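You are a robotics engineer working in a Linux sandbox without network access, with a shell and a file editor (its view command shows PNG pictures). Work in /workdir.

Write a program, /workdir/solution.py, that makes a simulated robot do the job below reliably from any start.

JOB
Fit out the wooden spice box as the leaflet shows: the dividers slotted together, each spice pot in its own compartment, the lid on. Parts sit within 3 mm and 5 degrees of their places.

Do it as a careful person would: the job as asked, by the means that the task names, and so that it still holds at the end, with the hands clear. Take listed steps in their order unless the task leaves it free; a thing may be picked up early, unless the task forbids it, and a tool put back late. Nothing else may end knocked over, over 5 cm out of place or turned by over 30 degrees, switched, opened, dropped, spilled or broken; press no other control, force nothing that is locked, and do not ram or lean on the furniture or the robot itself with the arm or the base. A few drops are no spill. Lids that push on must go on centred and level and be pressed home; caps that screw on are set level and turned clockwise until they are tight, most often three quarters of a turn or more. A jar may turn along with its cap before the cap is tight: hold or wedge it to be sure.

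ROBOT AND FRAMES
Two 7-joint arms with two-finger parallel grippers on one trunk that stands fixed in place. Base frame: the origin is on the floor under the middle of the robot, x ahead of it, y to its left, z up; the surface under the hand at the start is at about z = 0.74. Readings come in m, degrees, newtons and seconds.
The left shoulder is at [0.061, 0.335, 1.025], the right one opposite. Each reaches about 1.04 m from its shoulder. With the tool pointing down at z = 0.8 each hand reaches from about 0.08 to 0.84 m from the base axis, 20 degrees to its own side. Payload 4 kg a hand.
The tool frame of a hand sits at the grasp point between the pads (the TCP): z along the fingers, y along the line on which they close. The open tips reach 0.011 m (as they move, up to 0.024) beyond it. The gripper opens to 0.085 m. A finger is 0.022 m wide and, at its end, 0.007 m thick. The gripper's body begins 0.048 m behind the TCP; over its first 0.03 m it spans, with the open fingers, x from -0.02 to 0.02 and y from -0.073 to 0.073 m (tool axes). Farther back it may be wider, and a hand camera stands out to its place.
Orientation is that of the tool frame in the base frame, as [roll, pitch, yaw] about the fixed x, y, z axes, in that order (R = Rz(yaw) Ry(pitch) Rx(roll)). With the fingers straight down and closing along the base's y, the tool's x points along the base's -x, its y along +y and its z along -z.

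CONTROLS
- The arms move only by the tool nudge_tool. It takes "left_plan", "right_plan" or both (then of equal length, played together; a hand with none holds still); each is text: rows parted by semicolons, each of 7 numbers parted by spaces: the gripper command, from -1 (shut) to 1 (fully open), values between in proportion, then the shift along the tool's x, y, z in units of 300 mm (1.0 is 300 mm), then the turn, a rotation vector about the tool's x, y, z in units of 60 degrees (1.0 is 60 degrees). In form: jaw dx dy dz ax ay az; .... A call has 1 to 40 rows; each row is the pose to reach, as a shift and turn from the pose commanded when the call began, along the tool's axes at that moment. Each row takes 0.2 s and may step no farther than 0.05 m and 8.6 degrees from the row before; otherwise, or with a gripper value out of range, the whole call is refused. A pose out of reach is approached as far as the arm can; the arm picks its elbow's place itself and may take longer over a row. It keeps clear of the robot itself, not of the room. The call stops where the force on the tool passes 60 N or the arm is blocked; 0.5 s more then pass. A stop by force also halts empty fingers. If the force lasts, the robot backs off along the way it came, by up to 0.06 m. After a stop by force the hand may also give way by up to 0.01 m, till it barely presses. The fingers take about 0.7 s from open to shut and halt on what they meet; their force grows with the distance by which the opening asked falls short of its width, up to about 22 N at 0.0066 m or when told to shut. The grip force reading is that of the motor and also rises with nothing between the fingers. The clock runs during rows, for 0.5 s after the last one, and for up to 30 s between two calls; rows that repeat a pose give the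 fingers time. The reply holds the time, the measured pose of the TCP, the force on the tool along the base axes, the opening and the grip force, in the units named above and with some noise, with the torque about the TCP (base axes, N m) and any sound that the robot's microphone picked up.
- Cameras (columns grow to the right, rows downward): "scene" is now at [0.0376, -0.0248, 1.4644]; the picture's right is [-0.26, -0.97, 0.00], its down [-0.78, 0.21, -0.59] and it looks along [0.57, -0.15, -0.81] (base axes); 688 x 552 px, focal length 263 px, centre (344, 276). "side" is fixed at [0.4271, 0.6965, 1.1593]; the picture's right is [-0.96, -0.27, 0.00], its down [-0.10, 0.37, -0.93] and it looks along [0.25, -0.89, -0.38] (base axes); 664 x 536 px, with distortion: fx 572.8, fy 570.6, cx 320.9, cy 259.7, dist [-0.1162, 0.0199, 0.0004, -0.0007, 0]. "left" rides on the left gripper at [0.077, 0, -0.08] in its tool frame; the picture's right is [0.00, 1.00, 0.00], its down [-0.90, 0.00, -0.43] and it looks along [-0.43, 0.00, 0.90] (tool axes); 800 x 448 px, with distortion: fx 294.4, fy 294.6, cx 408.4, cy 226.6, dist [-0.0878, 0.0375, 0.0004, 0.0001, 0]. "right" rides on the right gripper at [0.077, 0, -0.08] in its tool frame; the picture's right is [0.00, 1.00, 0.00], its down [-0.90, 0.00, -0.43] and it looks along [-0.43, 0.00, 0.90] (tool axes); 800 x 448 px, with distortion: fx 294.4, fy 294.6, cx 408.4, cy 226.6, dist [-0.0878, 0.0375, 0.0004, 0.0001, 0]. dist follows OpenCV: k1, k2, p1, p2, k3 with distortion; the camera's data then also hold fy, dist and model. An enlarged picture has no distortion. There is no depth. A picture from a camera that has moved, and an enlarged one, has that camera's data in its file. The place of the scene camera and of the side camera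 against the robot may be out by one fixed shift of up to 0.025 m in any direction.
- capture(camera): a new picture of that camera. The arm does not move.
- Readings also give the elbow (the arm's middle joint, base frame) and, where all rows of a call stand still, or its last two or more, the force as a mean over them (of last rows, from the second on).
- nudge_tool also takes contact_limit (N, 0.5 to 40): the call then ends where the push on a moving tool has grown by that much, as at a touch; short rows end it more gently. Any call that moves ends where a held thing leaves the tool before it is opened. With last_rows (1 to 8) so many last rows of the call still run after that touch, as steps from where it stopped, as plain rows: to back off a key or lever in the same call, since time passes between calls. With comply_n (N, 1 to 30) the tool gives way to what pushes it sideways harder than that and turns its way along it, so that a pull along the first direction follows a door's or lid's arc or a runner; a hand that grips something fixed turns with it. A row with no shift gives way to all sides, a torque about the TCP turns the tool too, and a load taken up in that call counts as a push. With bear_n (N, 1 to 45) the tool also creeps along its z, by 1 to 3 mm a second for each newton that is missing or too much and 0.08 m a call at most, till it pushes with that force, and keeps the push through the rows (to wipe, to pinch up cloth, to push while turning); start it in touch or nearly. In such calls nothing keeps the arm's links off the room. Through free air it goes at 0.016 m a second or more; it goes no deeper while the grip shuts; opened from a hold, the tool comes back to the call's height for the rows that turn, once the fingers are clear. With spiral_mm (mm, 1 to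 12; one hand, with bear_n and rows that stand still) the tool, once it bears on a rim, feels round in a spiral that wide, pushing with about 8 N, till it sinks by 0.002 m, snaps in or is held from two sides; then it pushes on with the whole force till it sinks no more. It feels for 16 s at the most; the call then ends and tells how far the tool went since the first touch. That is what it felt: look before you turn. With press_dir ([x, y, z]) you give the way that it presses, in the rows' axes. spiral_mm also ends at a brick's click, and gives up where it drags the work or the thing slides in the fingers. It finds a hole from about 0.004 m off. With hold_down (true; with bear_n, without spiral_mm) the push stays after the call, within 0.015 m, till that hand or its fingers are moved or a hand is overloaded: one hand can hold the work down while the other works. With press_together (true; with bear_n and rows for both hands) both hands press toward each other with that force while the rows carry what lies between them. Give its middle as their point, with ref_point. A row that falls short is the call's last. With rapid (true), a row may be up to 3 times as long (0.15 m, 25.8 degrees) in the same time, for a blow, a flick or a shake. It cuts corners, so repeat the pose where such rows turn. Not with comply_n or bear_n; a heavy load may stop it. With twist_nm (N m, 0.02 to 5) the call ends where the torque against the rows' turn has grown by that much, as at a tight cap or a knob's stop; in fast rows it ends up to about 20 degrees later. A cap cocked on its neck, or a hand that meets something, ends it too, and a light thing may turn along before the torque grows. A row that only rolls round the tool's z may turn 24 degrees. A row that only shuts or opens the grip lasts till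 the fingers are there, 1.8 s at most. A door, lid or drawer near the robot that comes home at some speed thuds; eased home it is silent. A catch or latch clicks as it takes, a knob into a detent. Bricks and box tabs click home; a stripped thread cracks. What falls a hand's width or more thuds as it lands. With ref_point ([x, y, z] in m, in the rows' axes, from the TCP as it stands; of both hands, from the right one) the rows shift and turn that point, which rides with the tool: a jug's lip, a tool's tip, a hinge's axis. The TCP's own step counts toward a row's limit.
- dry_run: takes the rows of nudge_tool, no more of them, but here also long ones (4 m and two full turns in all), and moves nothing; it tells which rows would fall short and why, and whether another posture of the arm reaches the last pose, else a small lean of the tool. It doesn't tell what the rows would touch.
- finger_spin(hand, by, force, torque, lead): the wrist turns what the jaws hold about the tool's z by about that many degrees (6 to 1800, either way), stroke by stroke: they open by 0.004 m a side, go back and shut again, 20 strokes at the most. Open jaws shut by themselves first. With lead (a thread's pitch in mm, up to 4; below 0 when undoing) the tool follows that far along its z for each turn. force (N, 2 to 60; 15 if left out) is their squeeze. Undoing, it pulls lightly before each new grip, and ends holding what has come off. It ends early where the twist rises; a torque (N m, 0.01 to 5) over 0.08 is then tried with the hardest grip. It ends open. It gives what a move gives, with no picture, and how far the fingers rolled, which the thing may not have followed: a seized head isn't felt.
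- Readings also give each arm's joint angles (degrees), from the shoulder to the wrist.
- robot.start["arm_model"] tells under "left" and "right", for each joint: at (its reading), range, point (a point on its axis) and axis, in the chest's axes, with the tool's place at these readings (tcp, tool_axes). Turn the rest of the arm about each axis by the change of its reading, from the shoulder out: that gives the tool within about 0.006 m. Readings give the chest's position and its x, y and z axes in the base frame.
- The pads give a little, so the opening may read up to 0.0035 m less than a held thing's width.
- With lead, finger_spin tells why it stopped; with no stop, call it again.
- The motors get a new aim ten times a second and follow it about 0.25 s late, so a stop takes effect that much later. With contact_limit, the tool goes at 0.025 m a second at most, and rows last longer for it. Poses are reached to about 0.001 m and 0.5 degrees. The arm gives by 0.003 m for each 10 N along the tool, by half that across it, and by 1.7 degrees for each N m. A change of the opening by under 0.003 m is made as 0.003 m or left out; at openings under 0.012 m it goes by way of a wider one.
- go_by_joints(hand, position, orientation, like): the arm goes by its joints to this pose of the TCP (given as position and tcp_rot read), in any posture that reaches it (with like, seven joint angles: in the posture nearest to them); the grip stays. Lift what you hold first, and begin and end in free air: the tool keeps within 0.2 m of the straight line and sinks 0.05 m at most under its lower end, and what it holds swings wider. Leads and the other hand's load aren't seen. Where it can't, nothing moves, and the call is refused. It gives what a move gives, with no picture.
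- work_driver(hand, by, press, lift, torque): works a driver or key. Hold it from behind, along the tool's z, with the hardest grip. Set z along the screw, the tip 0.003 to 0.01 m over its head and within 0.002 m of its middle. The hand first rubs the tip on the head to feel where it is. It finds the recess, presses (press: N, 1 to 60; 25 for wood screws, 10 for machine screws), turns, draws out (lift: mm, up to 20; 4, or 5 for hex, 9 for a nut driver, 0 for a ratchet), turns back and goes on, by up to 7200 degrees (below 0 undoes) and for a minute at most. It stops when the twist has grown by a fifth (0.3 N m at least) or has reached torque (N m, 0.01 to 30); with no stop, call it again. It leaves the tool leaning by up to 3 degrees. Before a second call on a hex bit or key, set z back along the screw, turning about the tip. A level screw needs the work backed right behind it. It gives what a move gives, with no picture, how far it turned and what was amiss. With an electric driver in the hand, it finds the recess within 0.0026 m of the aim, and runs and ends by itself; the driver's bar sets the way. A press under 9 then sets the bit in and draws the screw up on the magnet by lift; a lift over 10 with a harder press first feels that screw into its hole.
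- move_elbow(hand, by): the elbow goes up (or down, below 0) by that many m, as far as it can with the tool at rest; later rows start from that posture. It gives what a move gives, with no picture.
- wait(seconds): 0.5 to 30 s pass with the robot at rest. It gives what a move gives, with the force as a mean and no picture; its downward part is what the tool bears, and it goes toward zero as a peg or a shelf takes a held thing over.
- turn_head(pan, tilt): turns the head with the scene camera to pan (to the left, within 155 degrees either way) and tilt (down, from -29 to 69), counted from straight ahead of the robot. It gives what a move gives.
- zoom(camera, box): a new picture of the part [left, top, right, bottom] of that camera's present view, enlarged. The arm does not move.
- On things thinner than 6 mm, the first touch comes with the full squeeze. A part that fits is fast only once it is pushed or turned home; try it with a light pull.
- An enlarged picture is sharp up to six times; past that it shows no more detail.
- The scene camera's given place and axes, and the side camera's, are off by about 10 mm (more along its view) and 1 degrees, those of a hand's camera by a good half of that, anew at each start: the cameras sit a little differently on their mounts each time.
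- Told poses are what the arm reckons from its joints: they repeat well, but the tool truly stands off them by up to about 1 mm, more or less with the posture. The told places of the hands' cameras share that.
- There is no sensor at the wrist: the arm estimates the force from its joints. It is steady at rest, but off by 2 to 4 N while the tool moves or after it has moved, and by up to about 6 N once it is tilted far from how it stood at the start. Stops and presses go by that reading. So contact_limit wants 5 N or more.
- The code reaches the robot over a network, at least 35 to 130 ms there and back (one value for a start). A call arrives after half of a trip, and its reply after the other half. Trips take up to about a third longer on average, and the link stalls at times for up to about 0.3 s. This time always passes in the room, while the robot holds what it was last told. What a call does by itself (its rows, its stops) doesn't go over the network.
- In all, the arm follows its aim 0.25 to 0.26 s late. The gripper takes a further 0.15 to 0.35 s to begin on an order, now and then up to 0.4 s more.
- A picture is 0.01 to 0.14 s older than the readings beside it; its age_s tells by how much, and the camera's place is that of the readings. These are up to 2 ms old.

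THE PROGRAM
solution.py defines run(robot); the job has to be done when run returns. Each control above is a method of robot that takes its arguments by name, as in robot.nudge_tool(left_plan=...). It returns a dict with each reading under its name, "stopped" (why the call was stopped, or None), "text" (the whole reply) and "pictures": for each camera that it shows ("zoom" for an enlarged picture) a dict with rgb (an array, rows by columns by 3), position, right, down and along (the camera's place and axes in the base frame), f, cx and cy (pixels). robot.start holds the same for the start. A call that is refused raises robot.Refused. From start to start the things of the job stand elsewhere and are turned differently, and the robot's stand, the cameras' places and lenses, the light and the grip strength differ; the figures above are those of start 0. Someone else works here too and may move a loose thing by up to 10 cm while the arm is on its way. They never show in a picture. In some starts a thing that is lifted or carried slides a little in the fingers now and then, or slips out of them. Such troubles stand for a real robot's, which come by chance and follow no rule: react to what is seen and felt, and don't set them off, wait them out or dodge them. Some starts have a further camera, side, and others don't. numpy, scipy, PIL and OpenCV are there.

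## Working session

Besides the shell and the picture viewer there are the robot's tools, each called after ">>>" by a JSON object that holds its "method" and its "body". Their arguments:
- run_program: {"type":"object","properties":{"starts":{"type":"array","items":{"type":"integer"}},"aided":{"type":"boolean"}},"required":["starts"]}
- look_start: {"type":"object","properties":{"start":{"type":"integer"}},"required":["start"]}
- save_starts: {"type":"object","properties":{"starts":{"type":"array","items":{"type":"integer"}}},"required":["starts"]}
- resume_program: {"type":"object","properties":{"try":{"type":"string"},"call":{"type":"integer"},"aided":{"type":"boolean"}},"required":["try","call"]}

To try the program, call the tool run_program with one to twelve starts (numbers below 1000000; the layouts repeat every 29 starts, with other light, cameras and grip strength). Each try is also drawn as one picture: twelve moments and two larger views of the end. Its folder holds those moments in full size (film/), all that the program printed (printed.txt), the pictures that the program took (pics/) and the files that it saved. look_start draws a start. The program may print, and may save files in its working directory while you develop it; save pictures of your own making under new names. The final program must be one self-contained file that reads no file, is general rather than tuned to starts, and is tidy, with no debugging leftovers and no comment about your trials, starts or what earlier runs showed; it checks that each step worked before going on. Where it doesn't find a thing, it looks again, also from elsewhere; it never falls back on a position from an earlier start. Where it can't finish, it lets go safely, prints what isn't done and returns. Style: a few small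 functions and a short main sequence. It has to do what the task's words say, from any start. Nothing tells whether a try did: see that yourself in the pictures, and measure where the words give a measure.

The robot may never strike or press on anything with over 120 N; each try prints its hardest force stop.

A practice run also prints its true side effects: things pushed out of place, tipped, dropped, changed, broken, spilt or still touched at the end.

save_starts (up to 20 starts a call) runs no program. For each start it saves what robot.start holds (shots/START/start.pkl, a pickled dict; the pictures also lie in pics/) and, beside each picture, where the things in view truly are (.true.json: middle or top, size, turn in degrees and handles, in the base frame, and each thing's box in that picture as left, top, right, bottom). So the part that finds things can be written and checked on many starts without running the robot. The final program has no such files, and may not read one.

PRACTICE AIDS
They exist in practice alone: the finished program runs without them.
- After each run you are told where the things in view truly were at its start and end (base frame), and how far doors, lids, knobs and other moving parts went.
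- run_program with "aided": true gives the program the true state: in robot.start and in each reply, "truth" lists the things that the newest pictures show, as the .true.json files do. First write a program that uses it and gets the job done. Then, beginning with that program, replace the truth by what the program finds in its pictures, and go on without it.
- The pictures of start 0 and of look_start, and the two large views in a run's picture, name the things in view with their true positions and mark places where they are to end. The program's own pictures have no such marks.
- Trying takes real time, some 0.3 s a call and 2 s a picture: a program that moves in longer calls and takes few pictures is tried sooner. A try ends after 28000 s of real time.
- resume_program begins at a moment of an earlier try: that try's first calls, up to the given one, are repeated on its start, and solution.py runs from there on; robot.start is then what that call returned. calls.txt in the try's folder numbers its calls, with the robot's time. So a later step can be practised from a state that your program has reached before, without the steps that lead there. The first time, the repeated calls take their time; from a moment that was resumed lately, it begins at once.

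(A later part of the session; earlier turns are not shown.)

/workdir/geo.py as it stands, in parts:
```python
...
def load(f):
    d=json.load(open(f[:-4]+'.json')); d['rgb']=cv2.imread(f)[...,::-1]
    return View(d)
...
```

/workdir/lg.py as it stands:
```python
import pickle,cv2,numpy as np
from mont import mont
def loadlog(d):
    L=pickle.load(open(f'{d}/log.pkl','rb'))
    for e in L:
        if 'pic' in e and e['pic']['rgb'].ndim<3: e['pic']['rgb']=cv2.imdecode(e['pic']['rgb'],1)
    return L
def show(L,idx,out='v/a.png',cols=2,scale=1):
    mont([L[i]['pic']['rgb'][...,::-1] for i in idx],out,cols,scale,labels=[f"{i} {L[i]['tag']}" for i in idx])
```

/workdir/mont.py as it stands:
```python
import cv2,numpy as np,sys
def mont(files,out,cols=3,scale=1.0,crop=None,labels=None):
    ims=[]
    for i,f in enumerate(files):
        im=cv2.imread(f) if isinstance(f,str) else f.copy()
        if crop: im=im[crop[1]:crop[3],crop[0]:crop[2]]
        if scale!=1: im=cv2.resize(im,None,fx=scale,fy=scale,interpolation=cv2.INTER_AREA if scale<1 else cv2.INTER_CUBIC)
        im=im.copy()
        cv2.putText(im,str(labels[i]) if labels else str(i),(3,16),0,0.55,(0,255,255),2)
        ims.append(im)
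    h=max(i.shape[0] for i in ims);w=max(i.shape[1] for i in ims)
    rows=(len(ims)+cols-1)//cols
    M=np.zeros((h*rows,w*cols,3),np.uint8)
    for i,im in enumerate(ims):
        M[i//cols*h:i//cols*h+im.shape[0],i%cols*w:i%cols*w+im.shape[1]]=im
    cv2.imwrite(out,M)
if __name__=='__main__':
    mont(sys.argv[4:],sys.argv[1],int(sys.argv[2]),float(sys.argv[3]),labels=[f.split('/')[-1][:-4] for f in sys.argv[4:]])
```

View /workdir/v/a.png

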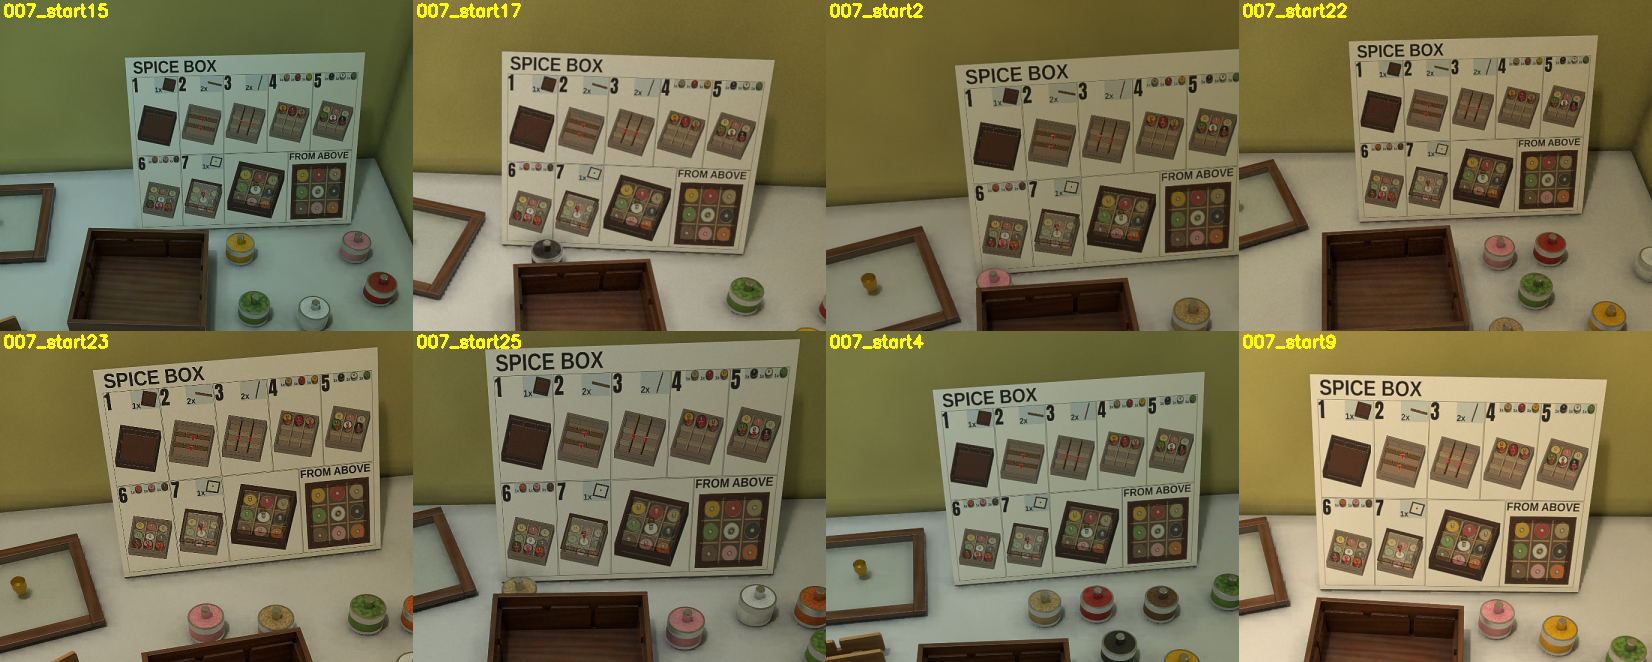

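```bash
cd /workdir && cat > an1.py <<'E'
import sys,pickle,numpy as np
from scipy.spatial.transform import Rotation as Rot
for s in sys.argv[1:]:
    L=pickle.load(open(f'runs/007_start{s}/log.pkl','rb'))
    print('=== start',s)
    last={}; tag='';pos={}
    for i,e in enumerate(L):
        tr=e.get('truth') or e['rep'].get('truth') or []
        rep=e['rep']; side=e['side']
        p=np.array(rep[side+'_position']); w=rep[side+'_width']
        if e['tag']!='move': tag=e['tag']
        for t in tr:
            n=t['name']
            if n=='slotted divider': continue
            c=np.array(t['centre'])
            if n in last and np.linalg.norm(c-last[n][0])>0.0035 and np.linalg.norm(last[n][0]-last[n][3])>0.075 and np.linalg.norm(c-p)>0.05:
                print(i,e['tag'],'after',tag,n,'moved',last[n][0],'->',c,'tilt',t['tilt'],'yaw',last[n][4],t['yaw'],'| seen before at',last[n][1],last[n][2],'tcp',last[n][3],'->',p, 't',rep['time'])
            last[n]=(c,i,tag,p,t['yaw'])
E
python3 an1.py 2 9 15 17 23 25 2>&1 | cut -c1-260 | head -70
```

```text
=== start 2
155 move after pot_over salt pot moved [ 0.358 -0.417  0.765] -> [ 0.365 -0.474  0.765] tilt 0 yaw -154.0 -153.0 | seen before at 154 pot_over tcp [ 0.3589 -0.4097  0.8918] -> [ 0.3581 -0.4133  0.8313] t 224.6
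=== start 9
165 move after pot_over cardamom pot moved [ 0.642 -0.341  0.765] -> [ 0.634 -0.412  0.765] tilt 0 yaw -155.0 -155.0 | seen before at 164 pot_over tcp [ 0.6336 -0.3397  0.8922] -> [ 0.6375 -0.3414  0.8318] t 245.3
=== start 15
=== start 17
170 move after pot_grip salt pot moved [ 0.637 -0.007  0.83 ] -> [ 0.558 -0.021  0.825] tilt 15 yaw 104.0 98.0 | seen before at 169 pot_grip tcp [ 0.7252 -0.2716  0.8886] -> [0.6251 0.0455 0.8878] t 225.9
200 move after pot_grip spice box moved [ 0.635 -0.021  0.774] -> [0.616 0.    0.774] tilt 0 yaw -84.0 -96.0 | seen before at 199 pot_grip tcp [ 0.607  -0.2107  0.8877] -> [ 0.5675 -0.0285  0.8874] t 262.1
200 move after pot_grip turmeric pot moved [0.693 0.052 0.774] -> [0.688 0.059 0.774] tilt 0 yaw 165.0 153.0 | seen before at 199 pot_grip tcp [ 0.607  -0.2107  0.8877] -> [ 0.5675 -0.0285  0.8874] t 262.1
200 move after pot_grip chilli pot moved [ 0.701 -0.013  0.774] -> [ 0.682 -0.006  0.774] tilt 0 yaw -148.0 -160.0 | seen before at 199 pot_grip tcp [ 0.607  -0.2107  0.8877] -> [ 0.5675 -0.0285  0.8874] t 262.1
200 move after pot_grip cardamom pot moved [0.636 0.048 0.783] -> [0.629 0.068 0.783] tilt 59 yaw -34.0 -46.0 | seen before at 199 pot_grip tcp [ 0.607  -0.2107  0.8877] -> [ 0.5675 -0.0285  0.8874] t 262.1
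200 move after pot_grip salt pot moved [ 0.558 -0.021  0.825] -> [0.54  0.016 0.821] tilt 20 yaw 99.0 95.0 | seen before at 199 pot_grip tcp [ 0.607  -0.2107  0.8877] -> [ 0.5675 -0.0285  0.8874] t 262.1
200 move after pot_grip mustard pot moved [ 0.644 -0.086  0.774] -> [ 0.611 -0.066  0.774] tilt 0 yaw -97.0 -109.0 | seen before at 199 pot_grip tcp [ 0.607  -0.2107  0.8877] -> [ 0.5675 -0.0285  0.8874] t 262.1
200 move after pot_grip mace pot moved [ 0.581 -0.09   0.774] -> [ 0.546 -0.056  0.774] tilt 0 yaw -172.0 179.0 | seen before at 199 pot_grip tcp [ 0.607  -0.2107  0.8877] -> [ 0.5675 -0.0285  0.8874] t 262.1
203 move after pot_hoverz salt pot moved [0.54  0.016 0.82 ] -> [0.543 0.015 0.818] tilt 4 yaw 95.0 96.0 | seen before at 202 pot_hoverz tcp [ 0.5672 -0.0281  0.887 ] -> [ 0.5677 -0.0304  0.8574] t 264.4
215 move after pot_grip salt pot moved [0.542 0.013 0.816] -> [0.595 0.031 0.817] tilt 14 yaw 95.0 85.0 | seen before at 214 pot_grip tcp [ 0.3976 -0.0263  0.8842] -> [0.5595 0.0382 0.8891] t 279.2
232 move after lid_grip salt pot moved [0.598 0.031 0.817] -> [0.544 0.014 0.809] tilt 17 yaw 82.0 76.0 | seen before at 231 lid_grip tcp [0.8325 0.2967 0.8817] -> [ 0.6321 -0.0177  0.8828] t 301.6
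232 move after lid_grip rock salt pot moved [ 0.566 -0.038  0.815] -> [ 0.547 -0.038  0.819] tilt 46 yaw -169.0 -165.0 | seen before at 231 lid_grip tcp [0.8325 0.2967 0.8817] -> [ 0.6321 -0.0177  0.8828] t 301.6
232 move after lid_grip mace pot moved [ 0.545 -0.057  0.774] -> [ 0.539 -0.061  0.774] tilt 0 yaw 179.0 176.0 | seen before at 231 lid_grip tcp [0.8325 0.2967 0.8817] -> [ 0.6321 -0.0177  0.8828] t 301.6
234 move after lid_hover salt pot moved [0.544 0.014 0.809] -> [0.543 0.018 0.811] tilt 18 yaw 76.0 73.0 | seen before at 233 lid_hover tcp [ 0.6323 -0.0172  0.8826] -> [ 0.6335 -0.0173  0.8676] t 303.5
237 move after lid_low rock salt pot moved [ 0.547 -0.038  0.819] -> [ 0.551 -0.039  0.819] tilt 32 yaw -163.0 -167.0 | seen before at 236 lid_low tcp [ 0.6367 -0.0178  0.8667] -> [ 0.6365 -0.0179  0.8663] t 306.4
=== start 23
110 move after pot_over chilli pot moved [ 0.497 -0.469  0.765] -> [ 0.517 -0.427  0.765] tilt 0 yaw -168.0 -166.0 | seen before at 109 pot_over tcp [ 0.4888 -0.4658  0.8909] -> [ 0.4935 -0.4669  0.8306] t 153.8
111 move after pot_over chilli pot moved [ 0.517 -0.427  0.765] -> [ 0.524 -0.414  0.765] tilt 0 yaw -166.0 -167.0 | seen before at 110 pot_over tcp [ 0.4935 -0.4669  0.8306] -> [ 0.4933 -0.4668  0.8023] t 156.1
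=== start 25
```

```bash
cd /workdir && cat > an2.py <<'E'
import sys,pickle,numpy as np
from scipy.spatial.transform import Rotation as Rot
for s in sys.argv[1:]:
    L=pickle.load(open(f'runs/007_start{s}/log.pkl','rb'))
    print('=== start',s)
    held=None
    for i,e in enumerate(L):
        tr=e.get('truth') or e['rep'].get('truth') or []
        rep=e['rep']; side=e['side']
        p=np.array(rep[side+'_position']); w=rep[side+'_width']
        R=Rot.from_euler('xyz',rep[side+'_tcp_rot'],degrees=True).as_matrix()
        if e['tag'].endswith('_grip'):
            c=[t for t in tr if ('pot' in t['name'] if 'pot' in e['tag'] else 'lid' in t['name'] if 'lid' in e['tag'] else 'slotted' in t['name'])]
            t=min(c,key=lambda t:np.linalg.norm(np.array(t['centre'])-p)) if c else None
            held=t['name'] if t else None
            print(i,held,'w',w,end=': ')
            prev=None
        if e['tag'] in('div_in','pot_done','lid_done','div_done') and held: print(); held=None
        if held and w>0.003 and w<0.024 and (e['tag']!='move' or True):
            c=[t for t in tr if t['name']==held]
            if not c: continue
            t=min(c,key=lambda t:np.linalg.norm(np.array(t['centre'])-p))
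            q=R.T@(np.array(t['centre'])-p)*1000
            if prev is None or np.linalg.norm(q-prev[0])>1.8 or abs(t['tilt']-prev[1])>1:
                print(f"[{i} z{p[2]:.3f} {q.round(0)} t{t['tilt']}]",end=' '); prev=(q,t['tilt'])
    print()
E
python3 an2.py 2 4 9 15 22 23 25 2>&1 | cut -c1-330
```

```text
=== start 2
20 slotted divider w 0.006: [20 z0.792 [-5.  0. 22.] t1] 
38 slotted divider w 0.006: [38 z0.792 [-5.  0. 22.] t0] 
56 slotted divider w 0.006: [56 z0.792 [-5.  0. 22.] t180] 
74 slotted divider w 0.006: [74 z0.792 [-5. -0. 22.] t179] 
98 coriander pot w 0.0132: [98 z0.803 [-8.  0. 37.] t1] 
113 chilli pot w 0.0132: [113 z0.804 [-9.  1. 37.] t0] 
128 turmeric pot w 0.0132: [128 z0.803 [-8. -1. 37.] t0] 
143 mustard pot w 0.0132: [143 z0.804 [-9. -0. 37.] t0] 
158 salt pot w 0.0: [167 z0.803 [-328.   55.  -78.] t0] 168 cardamom pot w 0.0132: [168 z0.803 [-8. -0. 36.] t0] 
183 mace pot w 0.0132: [183 z0.804 [-8. -0. 37.] t0] 
198 rock salt pot w 0.0132: [198 z0.803 [-7. -0. 37.] t0] 
213 cumin pot w 0.0132: [213 z0.803 [-9. -0. 37.] t0] 
230 glazed lid w 0.022: [230 z0.784 [-4. -0. 26.] t0] 

=== start 4
20 slotted divider w 0.0059: [20 z0.792 [-5.  1. 22.] t0] 
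38 slotted divider w 0.0059: [38 z0.793 [-5.  0. 23.] t1] 
56 slotted divider w 0.0059: [56 z0.792 [-5. -0. 23.] t179] [63 z0.832 [-5. -1. 22.] t172] 
74 slotted divider w 0.0059: [74 z0.792 [-5.  1. 22.] t179] [77 z0.877 [-4. -0. 23.] t179] [81 z0.832 [-4. -1. 22.] t173] 
98 chilli pot w 0.0: [107 z0.805 [-9.  0. 38.] t0] 108 chilli pot w 0.0132: [108 z0.805 [-9.  0. 38.] t0] 
123 turmeric pot w 0.0132: [123 z0.803 [-9.  1. 36.] t0] 
138 mustard pot w 0.0132: [138 z0.803 [-9.  0. 36.] t0] 
153 salt pot w 0.0127: [153 z0.803 [-8.  1. 37.] t0] [159 z0.866 [-9. -1. 37.] t2] 
168 cardamom pot w 0.0132: [168 z0.803 [-8.  0. 36.] t0] [174 z0.863 [-9. -0. 36.] t3] 
183 mace pot w 0.0132: [183 z0.802 [-8.  0. 37.] t0] 
198 rock salt pot w 0.0132: [198 z0.803 [-7. -0. 37.] t0] [203 z0.874 [-8.  0. 37.] t2] 
213 cumin pot w 0.0132: [213 z0.803 [-11.  -0.  36.] t1] [215 z0.887 [-8. -0. 37.] t13] [218 z0.871 [-9. -1. 36.] t8] 
230 glazed lid w 0.0216: [230 z0.787 [-6.  0. 29.] t0] [232 z0.883 [-6. -0. 28.] t11] [236 z0.870 [-5. -2. 25.] t11] 

=== start 9
20 slotted divider w 0.006: [20 z0.792 [-5.  0. 22.] t0] 
38 slotted divider w 0.006: [38 z0.792 [-5.  0. 22.] t0] 
56 slotted divider w 0.006: [56 z0.792 [-5.  0. 22.] t180] 
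74 slotted divider w 0.006: [74 z0.793 [-5.  0. 23.] t179] 
98 mustard pot w 0.0: [107 z0.805 [-139. -215.   -7.] t0] 108 chilli pot w 0.0135: [108 z0.805 [-10.   1.  38.] t0] 
123 turmeric pot w 0.0129: [123 z0.804 [-9.  1. 37.] t0] 
138 mustard pot w 0.0132: [138 z0.803 [-9.  1. 36.] t0] 
153 salt pot w 0.0132: [153 z0.804 [-10.   1.  37.] t0] 
168 cardamom pot w 0.0: [177 z0.803 [332. -85. 162.] t0] 178 mace pot w 0.0132: [178 z0.803 [-9.  0. 36.] t0] 
193 rock salt pot w 0.0132: [193 z0.804 [-9.  1. 38.] t1] 
208 cumin pot w 0.0132: [208 z0.803 [-9.  0. 36.] t0] [210 z0.887 [-8.  0. 36.] t2] [214 z0.811 [-9.  1. 36.] t0] 
225 glazed lid w 0.0216: [225 z0.786 [-6. -0. 28.] t0] 

=== start 15
20 slotted divider w 0.006: [20 z0.793 [-6.  0. 23.] t1] 
38 slotted divider w 0.006: [38 z0.793 [-5.  0. 23.] t0] 
56 slotted divider w 0.006: [56 z0.792 [-5.  0. 23.] t179] 
74 slotted divider w 0.006: [74 z0.793 [-4.  1. 23.] t180] 
98 coriander pot w 0.0132: [98 z0.803 [-10.   0.  36.] t0] 
113 chilli pot w 0.0128: [113 z0.805 [-9. -0. 38.] t0] 
128 turmeric pot w 0.0132: [128 z0.804 [-9. -1. 38.] t1] 
143 mustard pot w 0.0132: [143 z0.805 [-9.  0. 38.] t0] 
158 salt pot w 0.0132: [158 z0.804 [-9. -0. 37.] t0] 
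173 cardamom pot w 0.0132: [173 z0.804 [-9. -1. 37.] t0] 
188 mace pot w 0.0132: [188 z0.804 [-10.  -0.  37.] t0] 
203 rock salt pot w 0.0132: [203 z0.804 [-9. -0. 38.] t0] 
218 cumin pot w 0.0132: [218 z0.804 [-9. -0. 37.] t0] 
235 glazed lid w 0.022: [235 z0.786 [-5.  1. 29.] t0] 

=== start 22
20 slotted divider w 0.006: [20 z0.792 [-5. -0. 22.] t1] 
38 slotted divider w 0.006: [38 z0.792 [-5.  0. 22.] t0] 
56 slotted divider w 0.006: [56 z0.792 [-4.  0. 22.] t180] [63 z0.831 [-5.  0. 22.] t172] 
74 slotted divider w 0.006: [74 z0.793 [-5.  1. 23.] t180] [81 z0.833 [-5.  0. 23.] t173] 
98 coriander pot w 0.0133: [98 z0.804 [-11.   0.  37.] t0] 
113 chilli pot w 0.0133: [113 z0.803 [-9.  1. 36.] t0] [119 z0.850 [-9. -0. 37.] t2] 
128 turmeric pot w 0.0133: [128 z0.802 [-9. -0. 36.] t0] 
143 mustard pot w 0.0133: [143 z0.802 [-12.   0.  35.] t0] 
158 salt pot w 0.0136: [158 z0.811 [-17.   0.  42.] t1] [167 z0.804 [ 18. -82.  49.] t0] 168 cardamom pot w 0.0133: [168 z0.804 [-9. -0. 37.] t0] [173 z0.870 [-12.   0.  36.] t5] 
183 mace pot w 0.0128: [183 z0.802 [-14.  -0.  34.] t0] 
198 rock salt pot w 0.0133: [198 z0.805 [-15.   0.  36.] t0] 
213 cumin pot w 0.0133: [213 z0.802 [-16.   0.  34.] t0] [218 z0.868 [-16.  -0.  33.] t2] 
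230 glazed lid w 0.0219: [230 z0.783 [-4. -0. 26.] t0] [232 z0.880 [-4. -0. 25.] t3] [234 z0.871 [-5. -1. 25.] t6] [236 z0.869 [-4.  0. 23.] t6] 

=== start 23
20 slotted divider w 0.006: [20 z0.793 [-6.  0. 23.] t1] 
38 slotted divider w 0.006: [38 z0.792 [-5. -0. 22.] t1] 
56 slotted divider w 0.006: [56 z0.792 [-5.  0. 22.] t180] 
74 slotted divider w 0.006: [74 z0.793 [-5.  0. 23.] t179] 
98 coriander pot w 0.0132: [98 z0.804 [-9.  1. 38.] t0] 
113 chilli pot w 0.0: [122 z0.802 [-223.  -11.  -41.] t0] 123 turmeric pot w 0.0132: [123 z0.802 [-8.  0. 36.] t0] 
138 mustard pot w 0.0132: [138 z0.803 [-10.   1.  35.] t0] 
153 salt pot w 0.0132: [153 z0.803 [-8.  0. 37.] t0] 
168 cardamom pot w 0.0132: [168 z0.803 [-8.  1. 37.] t1] 
183 mace pot w 0.0132: [183 z0.803 [-8.  1. 36.] t0] 
198 rock salt pot w 0.0132: [198 z0.805 [-10.   1.  38.] t0] 
213 cumin pot w 0.0132: [213 z0.803 [-9.  1. 37.] t0] 
230 glazed lid w 0.0216: [230 z0.783 [-4. -0. 26.] t0] 

=== start 25
20 slotted divider w 0.006: [20 z0.792 [-5. -0. 23.] t0] 
38 slotted divider w 0.006: [38 z0.792 [-4. -0. 22.] t0] 
56 slotted divider w 0.006: [56 z0.793 [-6.  0. 22.] t180] 
74 slotted divider w 0.006: [74 z0.793 [-6.  0. 23.] t180] 
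98 coriander pot w 0.0132: [98 z0.804 [-11.  -1.  37.] t0] 
113 chilli pot w 0.0132: [113 z0.805 [-9. -0. 38.] t0] 
128 turmeric pot w 0.0132: [128 z0.803 [-9. -0. 37.] t0] 
143 mustard pot w 0.0128: [143 z0.804 [-8. -1. 37.] t0] 
158 salt pot w 0.0132: [158 z0.804 [-9. -1. 37.] t0] 
173 cardamom pot w 0.0132: [173 z0.804 [-9. -0. 37.] t0] 
188 mace pot w 0.0132: [188 z0.804 [-9. -0. 37.] t0] 
203 rock salt pot w 0.0132: [203 z0.804 [-8. -1. 37.] t0] 
218 cumin pot w 0.0132: [218 z0.804 [-8.  0. 37.] t0] 
235 glazed lid w 0.0216: [235 z0.786 [-5.  0. 28.] t0] 
```

```bash
cd /workdir && python3 -c "
from lg import *
for s in (9,4):
    L=loadlog(f'runs/007_start{s}')
    for i in range(90,103):
        e=L[i]; tr=e.get('truth') or e['rep'].get('truth') or []
        print(i,e['tag'],e['rep']['right_position'],[t['centre'] for t in tr if 'coriander' in t['name']])
L=loadlog('runs/007_start9')
show(L,[i for i in range(90,112) if 'pic' in L[i]][:6])
"; python3 -c "
import json
for s in (9,4,17):
  print([t['centre'] for t in json.load(open(f'/workdir/shots/{s}/pics/000_scene.true.json'))['things'] if 'coriander' in t['name']])"
```

```text
90 cal [0.5764, -0.0039, 0.9209] [[0.363, -0.256, 0.765]]
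91 move [0.5966, -0.0165, 0.9492] [[0.363, -0.256, 0.765]]
92 cal [0.597, -0.0165, 0.9492] [[0.363, -0.256, 0.765]]
93 move [0.5901, -0.0143, 0.9439] [[0.363, -0.256, 0.765]]
94 pot_over [0.5901, -0.0143, 0.9439] [[0.363, -0.256, 0.765]]
95 move [0.5864, -0.0126, 0.9414] [[0.363, -0.256, 0.765]]
96 move [0.5773, -0.0106, 0.9356] [[0.363, -0.256, 0.765]]
97 move [0.5773, -0.0106, 0.9358] [[0.363, -0.256, 0.765]]
98 pot_grip [0.5773, -0.0106, 0.9358] [[0.363, -0.256, 0.765]]
99 move [0.5734, -0.0112, 0.9348] [[0.363, -0.256, 0.765]]
100 move [0.6546, -0.0573, 0.8867] [[0.363, -0.256, 0.765]]
101 pot_hover [0.6545, -0.0574, 0.8864] [[0.363, -0.256, 0.765]]
102 pot_hoverz [0.6545, -0.0574, 0.8864] [[0.363, -0.256, 0.765]]
90 cal [0.5101, -0.0214, 0.9221] [[0.747, -0.089, 0.765]]
91 move [0.5307, -0.0341, 0.9509] [[0.747, -0.089, 0.765]]
92 cal [0.5306, -0.034, 0.9505] [[0.747, -0.089, 0.765]]
93 move [0.739, -0.0915, 0.8932] [[0.747, -0.089, 0.765]]
94 pot_over [0.739, -0.0915, 0.8932] [[0.747, -0.089, 0.765]]
95 move [0.7428, -0.0898, 0.8331] [[0.753, -0.066, 0.765]]
96 move [0.742, -0.0893, 0.805] [[0.768, -0.005, 0.765]]
97 move [0.7419, -0.0894, 0.8051] [[0.768, -0.005, 0.765]]
98 pot_grip [0.7419, -0.0894, 0.8051] [[0.768, -0.005, 0.765]]
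99 move [0.7426, -0.0892, 0.8888] [[0.768, -0.005, 0.765]]
100 move [0.5915, -0.0697, 0.8882] [[0.768, -0.005, 0.765]]
101 pot_hover [0.5915, -0.0699, 0.8882] [[0.768, -0.005, 0.765]]
102 pot_hoverz [0.5915, -0.0699, 0.8882] [[0.768, -0.005, 0.765]]
[[0.363, -0.256, 0.765]]
[[0.747, -0.089, 0.765]]
[[0.528, -0.214, 0.765]]
```

View /workdir/v/a.png

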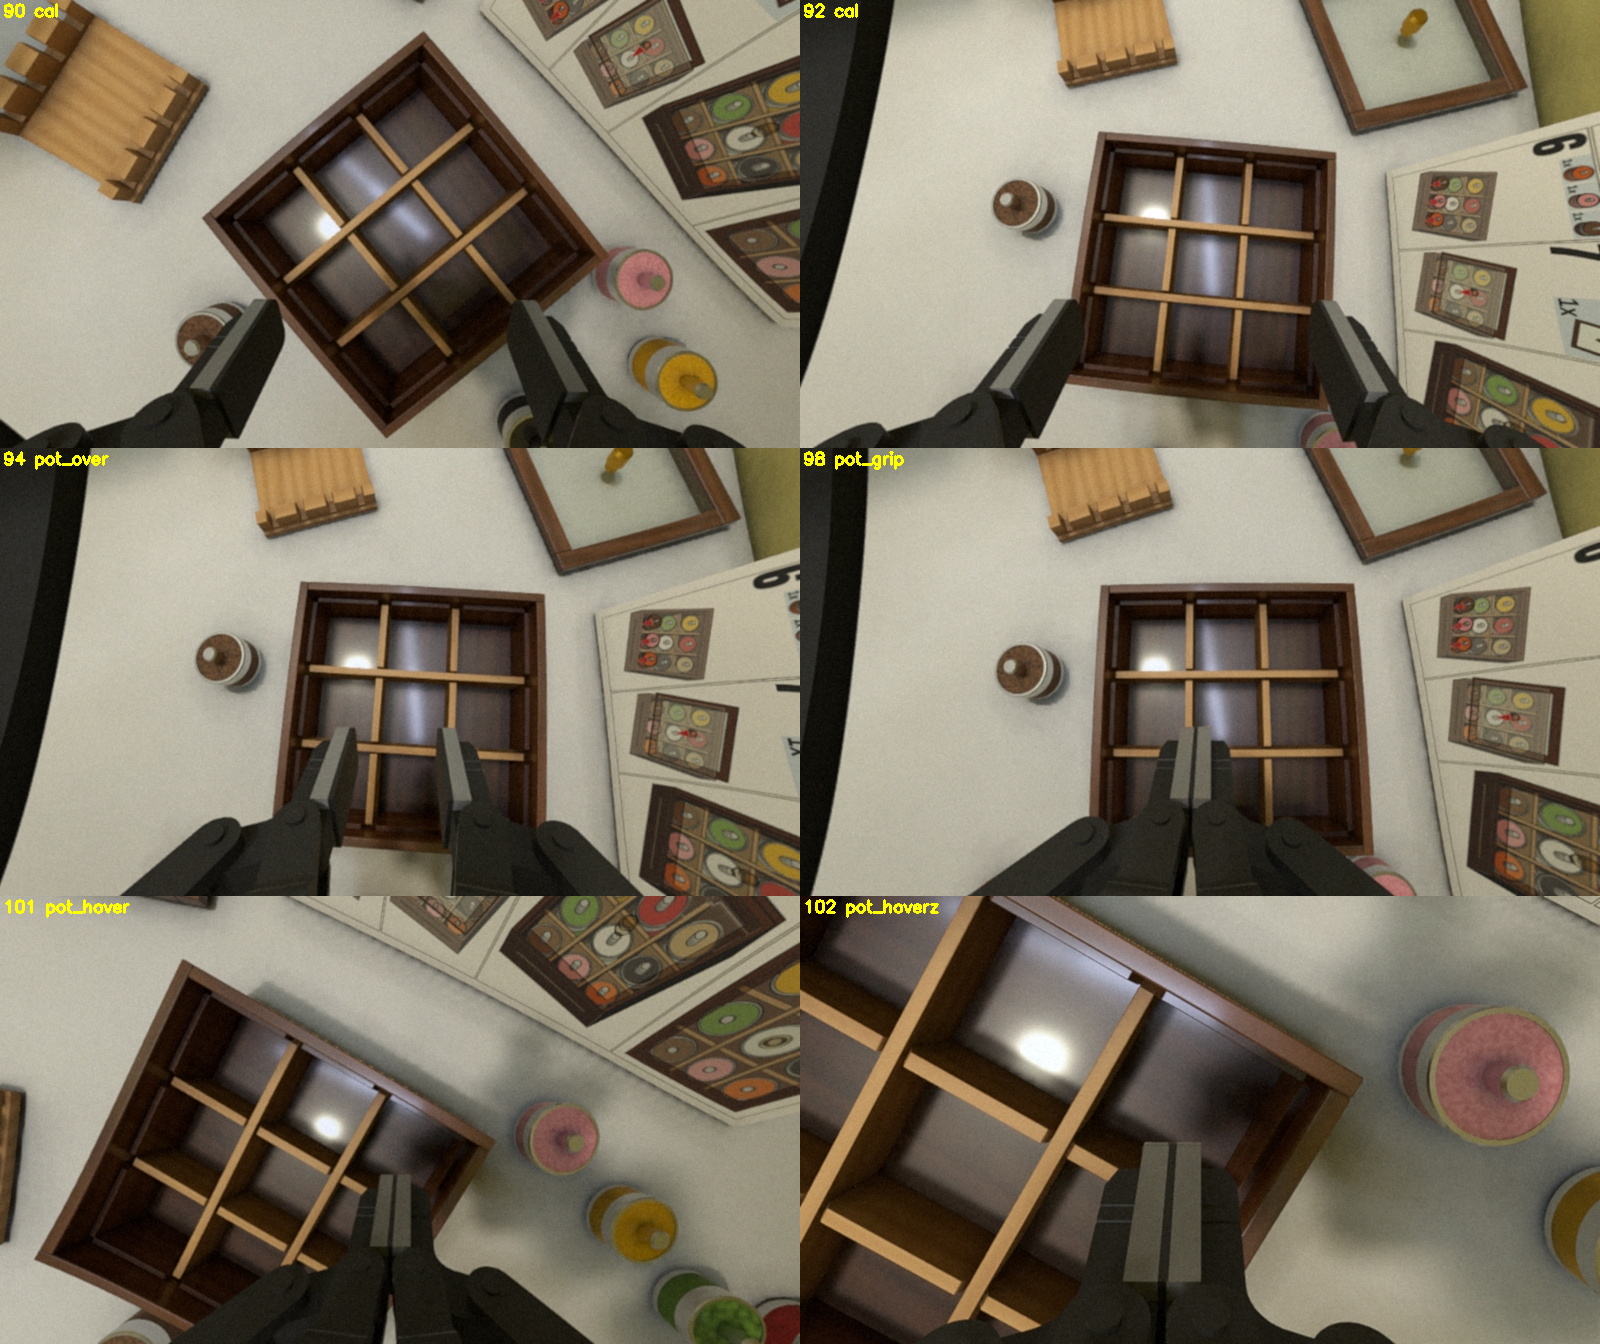

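```bash
cd /workdir && python3 -c "
from lg import *
import glob
for d in sorted(glob.glob('runs/007*')):
    L=pickle.load(open(d+'/log.pkl','rb'))
    for i,e in enumerate(L):
        if e['tag']=='move':
            r=e['rep']; s=e['side']
            err=np.linalg.norm(np.array(r[s+'_position'])-e['cp'])
            if (r['stopped'] and 'as much as' not in r['stopped']) or (err>0.03):
                print(d[-7:],i,s,'n',e['n'],'err %.3f'%err,r['stopped'],r[s+'_joint angles'],r[s+'_position'])
L=pickle.load(open('runs/007_start9/log.pkl','rb'))
print(L[93]['rep']['text'][:1500])
print(L[91]['rep']['right_joint angles'])
S=pickle.load(open('shots/0/start.pkl','rb'))
print(S['arm_model'])
print(S.keys())
"
```

```text
start17 93 right n 11 err 0.000 stopped in row 2 (right hand): the arm was blocked (upper arm on something outside); the commanded pose is now the measured one [-16.3, 59.7, -66.3, 69.6, 24.7, 59.1, 55.6] [0.6248, -0.0444, 0.9457]
start17 95 right n 11 err 0.000 stopped in row 2 (right hand): the arm was blocked (upper arm on something outside); the commanded pose is now the measured one [-16.2, 59.2, -65.4, 71.8, 24.7, 57.1, 53.5] [0.6181, -0.0419, 0.9379]
start17 96 right n 24 err 0.000 stopped in row 3 (right hand): the arm was blocked (upper arm on something outside); the commanded pose is now the measured one [-16.5, 58.1, -64.6, 75.4, 24.9, 53.5, 51.3] [0.6097, -0.0373, 0.9313]
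start17 99 right n 11 err 0.000 stopped in row 2 (right hand): the arm was blocked (upper arm on something outside); the commanded pose is now the measured one [-16.5, 57.7, -64.0, 76.7, 24.9, 52.2, 49.9] [0.6067, -0.0373, 0.9272]
start17 218 right n 3 err 0.031 None [23.5, 40.2, -23.5, 88.2, 30.9, 34.8, -24.6] [0.5605, 0.0468, 0.8856]
start22 159 right n 5 err 0.000 stopped in row 3 (right hand): the arm was blocked (upper arm on something outside); the commanded pose is now the measured one [-16.9, 51.7, -17.0, 73.8, 21.7, 36.8, -14.4] [0.7437, -0.4254, 0.8264]
start22 160 right n 12 err 0.000 stopped in row 11 (right hand): the held thing left the tool; the commanded pose is now the measured one [13.8, 48.6, -23.4, 70.5, 25.1, 45.3, -16.1] [0.6809, -0.033, 0.8812]
start25 110 right n 2 err 0.000 stopped in row 2 (right hand): the arm was blocked (upper arm on something outside); the commanded pose is now the measured one [-18.7, 42.8, -18.0, 80.7, 20.9, 38.0, -14.1] [0.7077, -0.4276, 0.8845]
_start9 93 right n 12 err 0.000 stopped in row 2 (right hand): the arm was blocked; the commanded pose is now the measured one [-16.3, 59.7, -71.2, 76.9, 31.2, 54.6, 45.2] [0.5901, -0.0143, 0.9439]
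_start9 95 right n 12 err 0.000 stopped in row 2 (right hand): the arm was blocked; the commanded pose is now the measured one [-16.3, 58.7, -70.4, 78.8, 31.5, 52.6, 43.2] [0.5864, -0.0126, 0.9414]
_start9 96 right n 19 err 0.000 stopped in row 3 (right hand): the arm was blocked (upper arm on something outside); the commanded pose is now the measured one [-16.7, 57.3, -69.2, 82.5, 31.5, 48.7, 39.7] [0.5773, -0.0106, 0.9356]
_start9 99 right n 12 err 0.000 stopped in row 2 (right hand): the arm was blocked; the commanded pose is now the measured one [-16.9, 56.0, -68.4, 84.5, 31.6, 46.6, 37.5] [0.5734, -0.0112, 0.9348]
_start9 103 right n 10 err 0.000 stopped in row 10 (right hand): the arm was blocked (upper arm on something outside); the commanded pose is now the measured one [-22.5, 37.1, -23.8, 92.1, 26.0, 35.4, -20.2] [0.6495, -0.4076, 0.8899]
_start9 105 right n 2 err 0.000 stopped in row 2 (right hand): the arm was blocked (upper arm on something outside); the commanded pose is now the measured one [-18.2, 39.5, -15.9, 93.6, 21.4, 28.8, -16.9] [0.6558, -0.4143, 0.8549]
_start9 226 left n 5 err 0.000 stopped in row 5 (left hand): the held thing left the tool; the commanded pose is now the measured one [9.1, 60.8, 20.3, 44.7, -21.5, 56.9, 9.5] [0.8356, 0.2954, 0.8631]
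time: 141.9
left_position: [0.4205, 0.4201, 1.0506]
left_tcp_rot: [179.9, -20.1, -0.2]
left_wrist_force: [0.2, 0.5, -0.8]
left_torque: [-0.17, -0.11, 0.1]
left_width: 0.0201
left_grip_force: 0.1
left_joint angles: [8.6, -4.9, 26.4, 113.6, -5.2, 51.8, 20.9]
left_elbow: [0.0279, 0.341, 1.4439]
right_position: [0.5901, -0.0143, 0.9439]
right_tcp_rot: [-179.1, -34.6, 87.9]
right_wrist_force: [-1.0, -0.2, 0.6]
right_torque: [0.01, -0.11, -0.18]
right_width: 0.0321
right_grip_force: 0.1
right_joint angles: [-16.3, 59.7, -71.2, 76.9, 31.2, 54.6, 45.2]
right_elbow: [0.403, -0.4399, 1.243]
right joints allow a turn about the tool's z of: [270.0, -150.0]
the right upper arm leant on something, up to 45 N
chest position: [-0.0002, 0.0002, 1.0247]
chest axes: [[1.0, -0.0001, 0.0], [0.0001, 1.0, 0.0], [0.0, 0.0, 1.0]]
head pan, tilt: [-1.0, 56.7]
hardest press of base, trunk or arm so far: 38 N
stops so far: 1
stopped in row 2 (right hand): the arm was blocked; the commanded pose is now the measured one
[-16.2, 60.4, -72.1, 74.7, 31.3, 56.8, 47.8]
{'left': {'at': [8.01, 22.27, -31.79, 83.11, 11.78, 78.0, 139.74], 'range': [[-175.0, 175.0], [-126.0, 126.0], [-175.0, 175.0], [2.0, 145.0], [-175.0, 175.0], [-117.0, 117.0], [-175.0, 175.0]], 'point': [[0.06, 0.33, -0.1284], [0.0608, 0.3353, 0.0], [0.1406, 0.3305, 0.1947], [0.2157, 0.3145, 0.3906], [0.3672, 0.1776, 0.3484], [0.4461, 0.1104, 0.3263], [0.4459, 0.1104, 0.1588]], 'axis': [[0.0, 0.0, -1.0], [0.1394, 0.9902, 0.0], [0.3753, -0.0528, 0.9254], [0.6012, 0.7738, -0.1996], [0.7454, -0.633, -0.2088], [0.6473, 0.7622, 0.0], [-0.0007, 0.0006, -1.0]], 'slides': [False, False, False, False, False, False, False], 'tcp': [0.4458, 0.1104, 0.0168], 'tool_axes': [[-1.0, 0.0013, 0.0007], [0.0013, 1.0, 0.0005], [-0.0007, 0.0006, -1.0]]}, 'right':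 {'at': [-52.29, 34.57, -90.95, 89.67, 34.55, 90.79, 141.82], 'range': [[-175.0, 175.0], [-126.0, 126.0], [-175.0, 175.0], [2.0, 145.0], [-175.0, 175.0], [-117.0, 117.0], [-175.0, 175.0]], 'point': [[0.06, -0.33, -0.1284], [0.0557, -0.3333, 0.0], [0.1237, -0.4316, 0.1732], [0.1934, -0.522, 0.3501], [0.3537, -0.3887, 0.3567], [0.4367, -0.3229, 0.3582], [0.4366, -0.3227, 0.1907]], 'axis': [[0.0, 0.0, 1.0], [0.7911, 0.6117, 0.0], [-0.347, 0.4488, -0.8235], [-0.5168, 0.6412, 0.5673], [-0.7846, -0.6198, -0.0142], [-0.6199, 0.7847, 0.0003], [-0.0002, -0.0005, 1.0]], 'slides': [False, False, False, False, False, False, False], 'tcp': [0.4366, -0.3226, 0.0487], 'tool_axes': [[-1.0, -0.0022, -0.0002], [-0.0022, 1.0, 0.0005], [0.0002, 0.0005, -1.0]]}}
dict_keys(['stopped', 'text', 'time', 'left_position', 'left_tcp_rot', 'left_wrist_force', 'left_torque', 'left_width', 'left_grip_force', 'left_joint angles', 'left_elbow', 'right_position', 'right_tcp_rot', 'right_wrist_force', 'right_torque', 'right_width', 'right_grip_force', 'right_joint angles', 'right_elbow', 'chest position', 'chest axes', 'head pan, tilt', 'pictures', 'arm_model'])
```

```bash
cd /workdir && ls runs/007_start9/film | head -30; python3 -c "
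from lg import *
import glob
for d in sorted(glob.glob('runs/007*')):
    L=pickle.load(open(d+'/log.pkl','rb'))
    for i,e in enumerate(L):
        if e['tag']=='move':
            r=e['rep']; s=e['side']
            for l in r['text'].split('\n'):
                if 'leant' in l or 'touch' in l or 'arm was blocked' in l: print(d[-7:],i,l[:70],r['right_elbow'],r['right_position'])
"; grep -h -i -E "side effect|leant|hardest" runs/007_start*/printed.txt | head
```

```text
00_0s.png
01_23s.png
02_41s.png
03_65s.png
04_90s.png
05_108s.png
06_136s.png
07_161s.png
08_199s.png
09_245s.png
10_289s.png
11_348s.png
start17 91 the right upper arm leant on something, up to 37 N [0.403, -0.4411, 1.2418] [0.6314, -0.0487, 0.954]
start17 93 the right upper arm leant on something, up to 55 N [0.403, -0.4399, 1.2418] [0.6248, -0.0444, 0.9457]
start17 93 stopped in row 2 (right hand): the arm was blocked (upper arm on somet [0.403, -0.4399, 1.2418] [0.6248, -0.0444, 0.9457]
start17 95 the right upper arm leant on something, up to 32 N [0.402, -0.439, 1.245] [0.6181, -0.0419, 0.9379]
start17 95 stopped in row 2 (right hand): the arm was blocked (upper arm on somet [0.402, -0.439, 1.245] [0.6181, -0.0419, 0.9379]
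start17 96 the right upper arm leant on something, up to 31 N [0.397, -0.439, 1.252] [0.6097, -0.0373, 0.9313]
start17 96 stopped in row 3 (right hand): the arm was blocked (upper arm on somet [0.397, -0.439, 1.252] [0.6097, -0.0373, 0.9313]
start17 97 the right upper arm leant on something, up to 8 N [0.397, -0.439, 1.252] [0.6109, -0.0379, 0.9319]
start17 99 the right upper arm leant on something, up to 24 N [0.3958, -0.439, 1.2541] [0.6067, -0.0373, 0.9272]
start17 99 stopped in row 2 (right hand): the arm was blocked (upper arm on somet [0.3958, -0.439, 1.2541] [0.6067, -0.0373, 0.9272]
start22 156 the right upper arm leant on something, up to 30 N [0.378, -0.4331, 1.2801] [0.7449, -0.4303, 0.8108]
start22 157 the right upper arm leant on something, up to 31 N [0.3779, -0.4339, 1.2802] [0.7453, -0.4288, 0.811]
start22 159 the right upper arm leant on something, up to 41 N [0.3731, -0.4309, 1.2869] [0.7437, -0.4254, 0.8264]
start22 159 stopped in row 3 (right hand): the arm was blocked (upper arm on somet [0.3731, -0.4309, 1.2869] [0.7437, -0.4254, 0.8264]
start22 160 the right upper arm leant on something, up to 13 N [0.3661, -0.2611, 1.305] [0.6809, -0.033, 0.8812]
start25 108 the right upper arm leant on something, up to 43 N [0.3229, -0.4339, 1.337] [0.7051, -0.4255, 0.8965]
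start25 110 the right upper arm leant on something, up to 54 N [0.3282, -0.4259, 1.3348] [0.7077, -0.4276, 0.8845]
start25 110 stopped in row 2 (right hand): the arm was blocked (upper arm on somet [0.3282, -0.4259, 1.3348] [0.7077, -0.4276, 0.8845]
start25 112 the right upper arm leant on something, up to 12 N [0.3629, -0.432, 1.299] [0.7074, -0.4336, 0.805]
start25 114 the right upper arm leant on something, up to 36 N [0.3288, -0.43, 1.3321] [0.7071, -0.4354, 0.8869]
_start9 91 the right upper arm leant on something, up to 7 N [0.4059, -0.441, 1.2381] [0.5966, -0.0165, 0.9492]
_start9 93 the right upper arm leant on something, up to 45 N [0.403, -0.4399, 1.243] [0.5901, -0.0143, 0.9439]
_start9 93 stopped in row 2 (right hand): the arm was blocked; the commanded pose [0.403, -0.4399, 1.243] [0.5901, -0.0143, 0.9439]
_start9 95 the right upper arm leant on something, up to 36 N [0.399, -0.4389, 1.2488] [0.5864, -0.0126, 0.9414]
_start9 95 stopped in row 2 (right hand): the arm was blocked; the commanded pose [0.399, -0.4389, 1.2488] [0.5864, -0.0126, 0.9414]
_start9 96 the right upper arm leant on something, up to 32 N [0.3929, -0.4398, 1.257] [0.5773, -0.0106, 0.9356]
_start9 96 stopped in row 3 (right hand): the arm was blocked (upper arm on somet [0.3929, -0.4398, 1.257] [0.5773, -0.0106, 0.9356]
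_start9 99 the right upper arm leant on something, up to 24 N [0.3879, -0.439, 1.2651] [0.5734, -0.0112, 0.9348]
_start9 99 stopped in row 2 (right hand): the arm was blocked; the commanded pose [0.3879, -0.439, 1.2651] [0.5734, -0.0112, 0.9348]
_start9 103 the right upper arm leant on something, up to 67 N [0.29, -0.432, 1.3619] [0.6495, -0.4076, 0.8899]
_start9 103 stopped in row 10 (right hand): the arm was blocked (upper arm on some [0.29, -0.432, 1.3619] [0.6495, -0.4076, 0.8899]
_start9 105 the right upper arm leant on something, up to 60 N [0.3111, -0.419, 1.3509] [0.6558, -0.4143, 0.8549]
_start9 105 stopped in row 2 (right hand): the arm was blocked (upper arm on somet [0.3111, -0.419, 1.3509] [0.6558, -0.4143, 0.8549]
```

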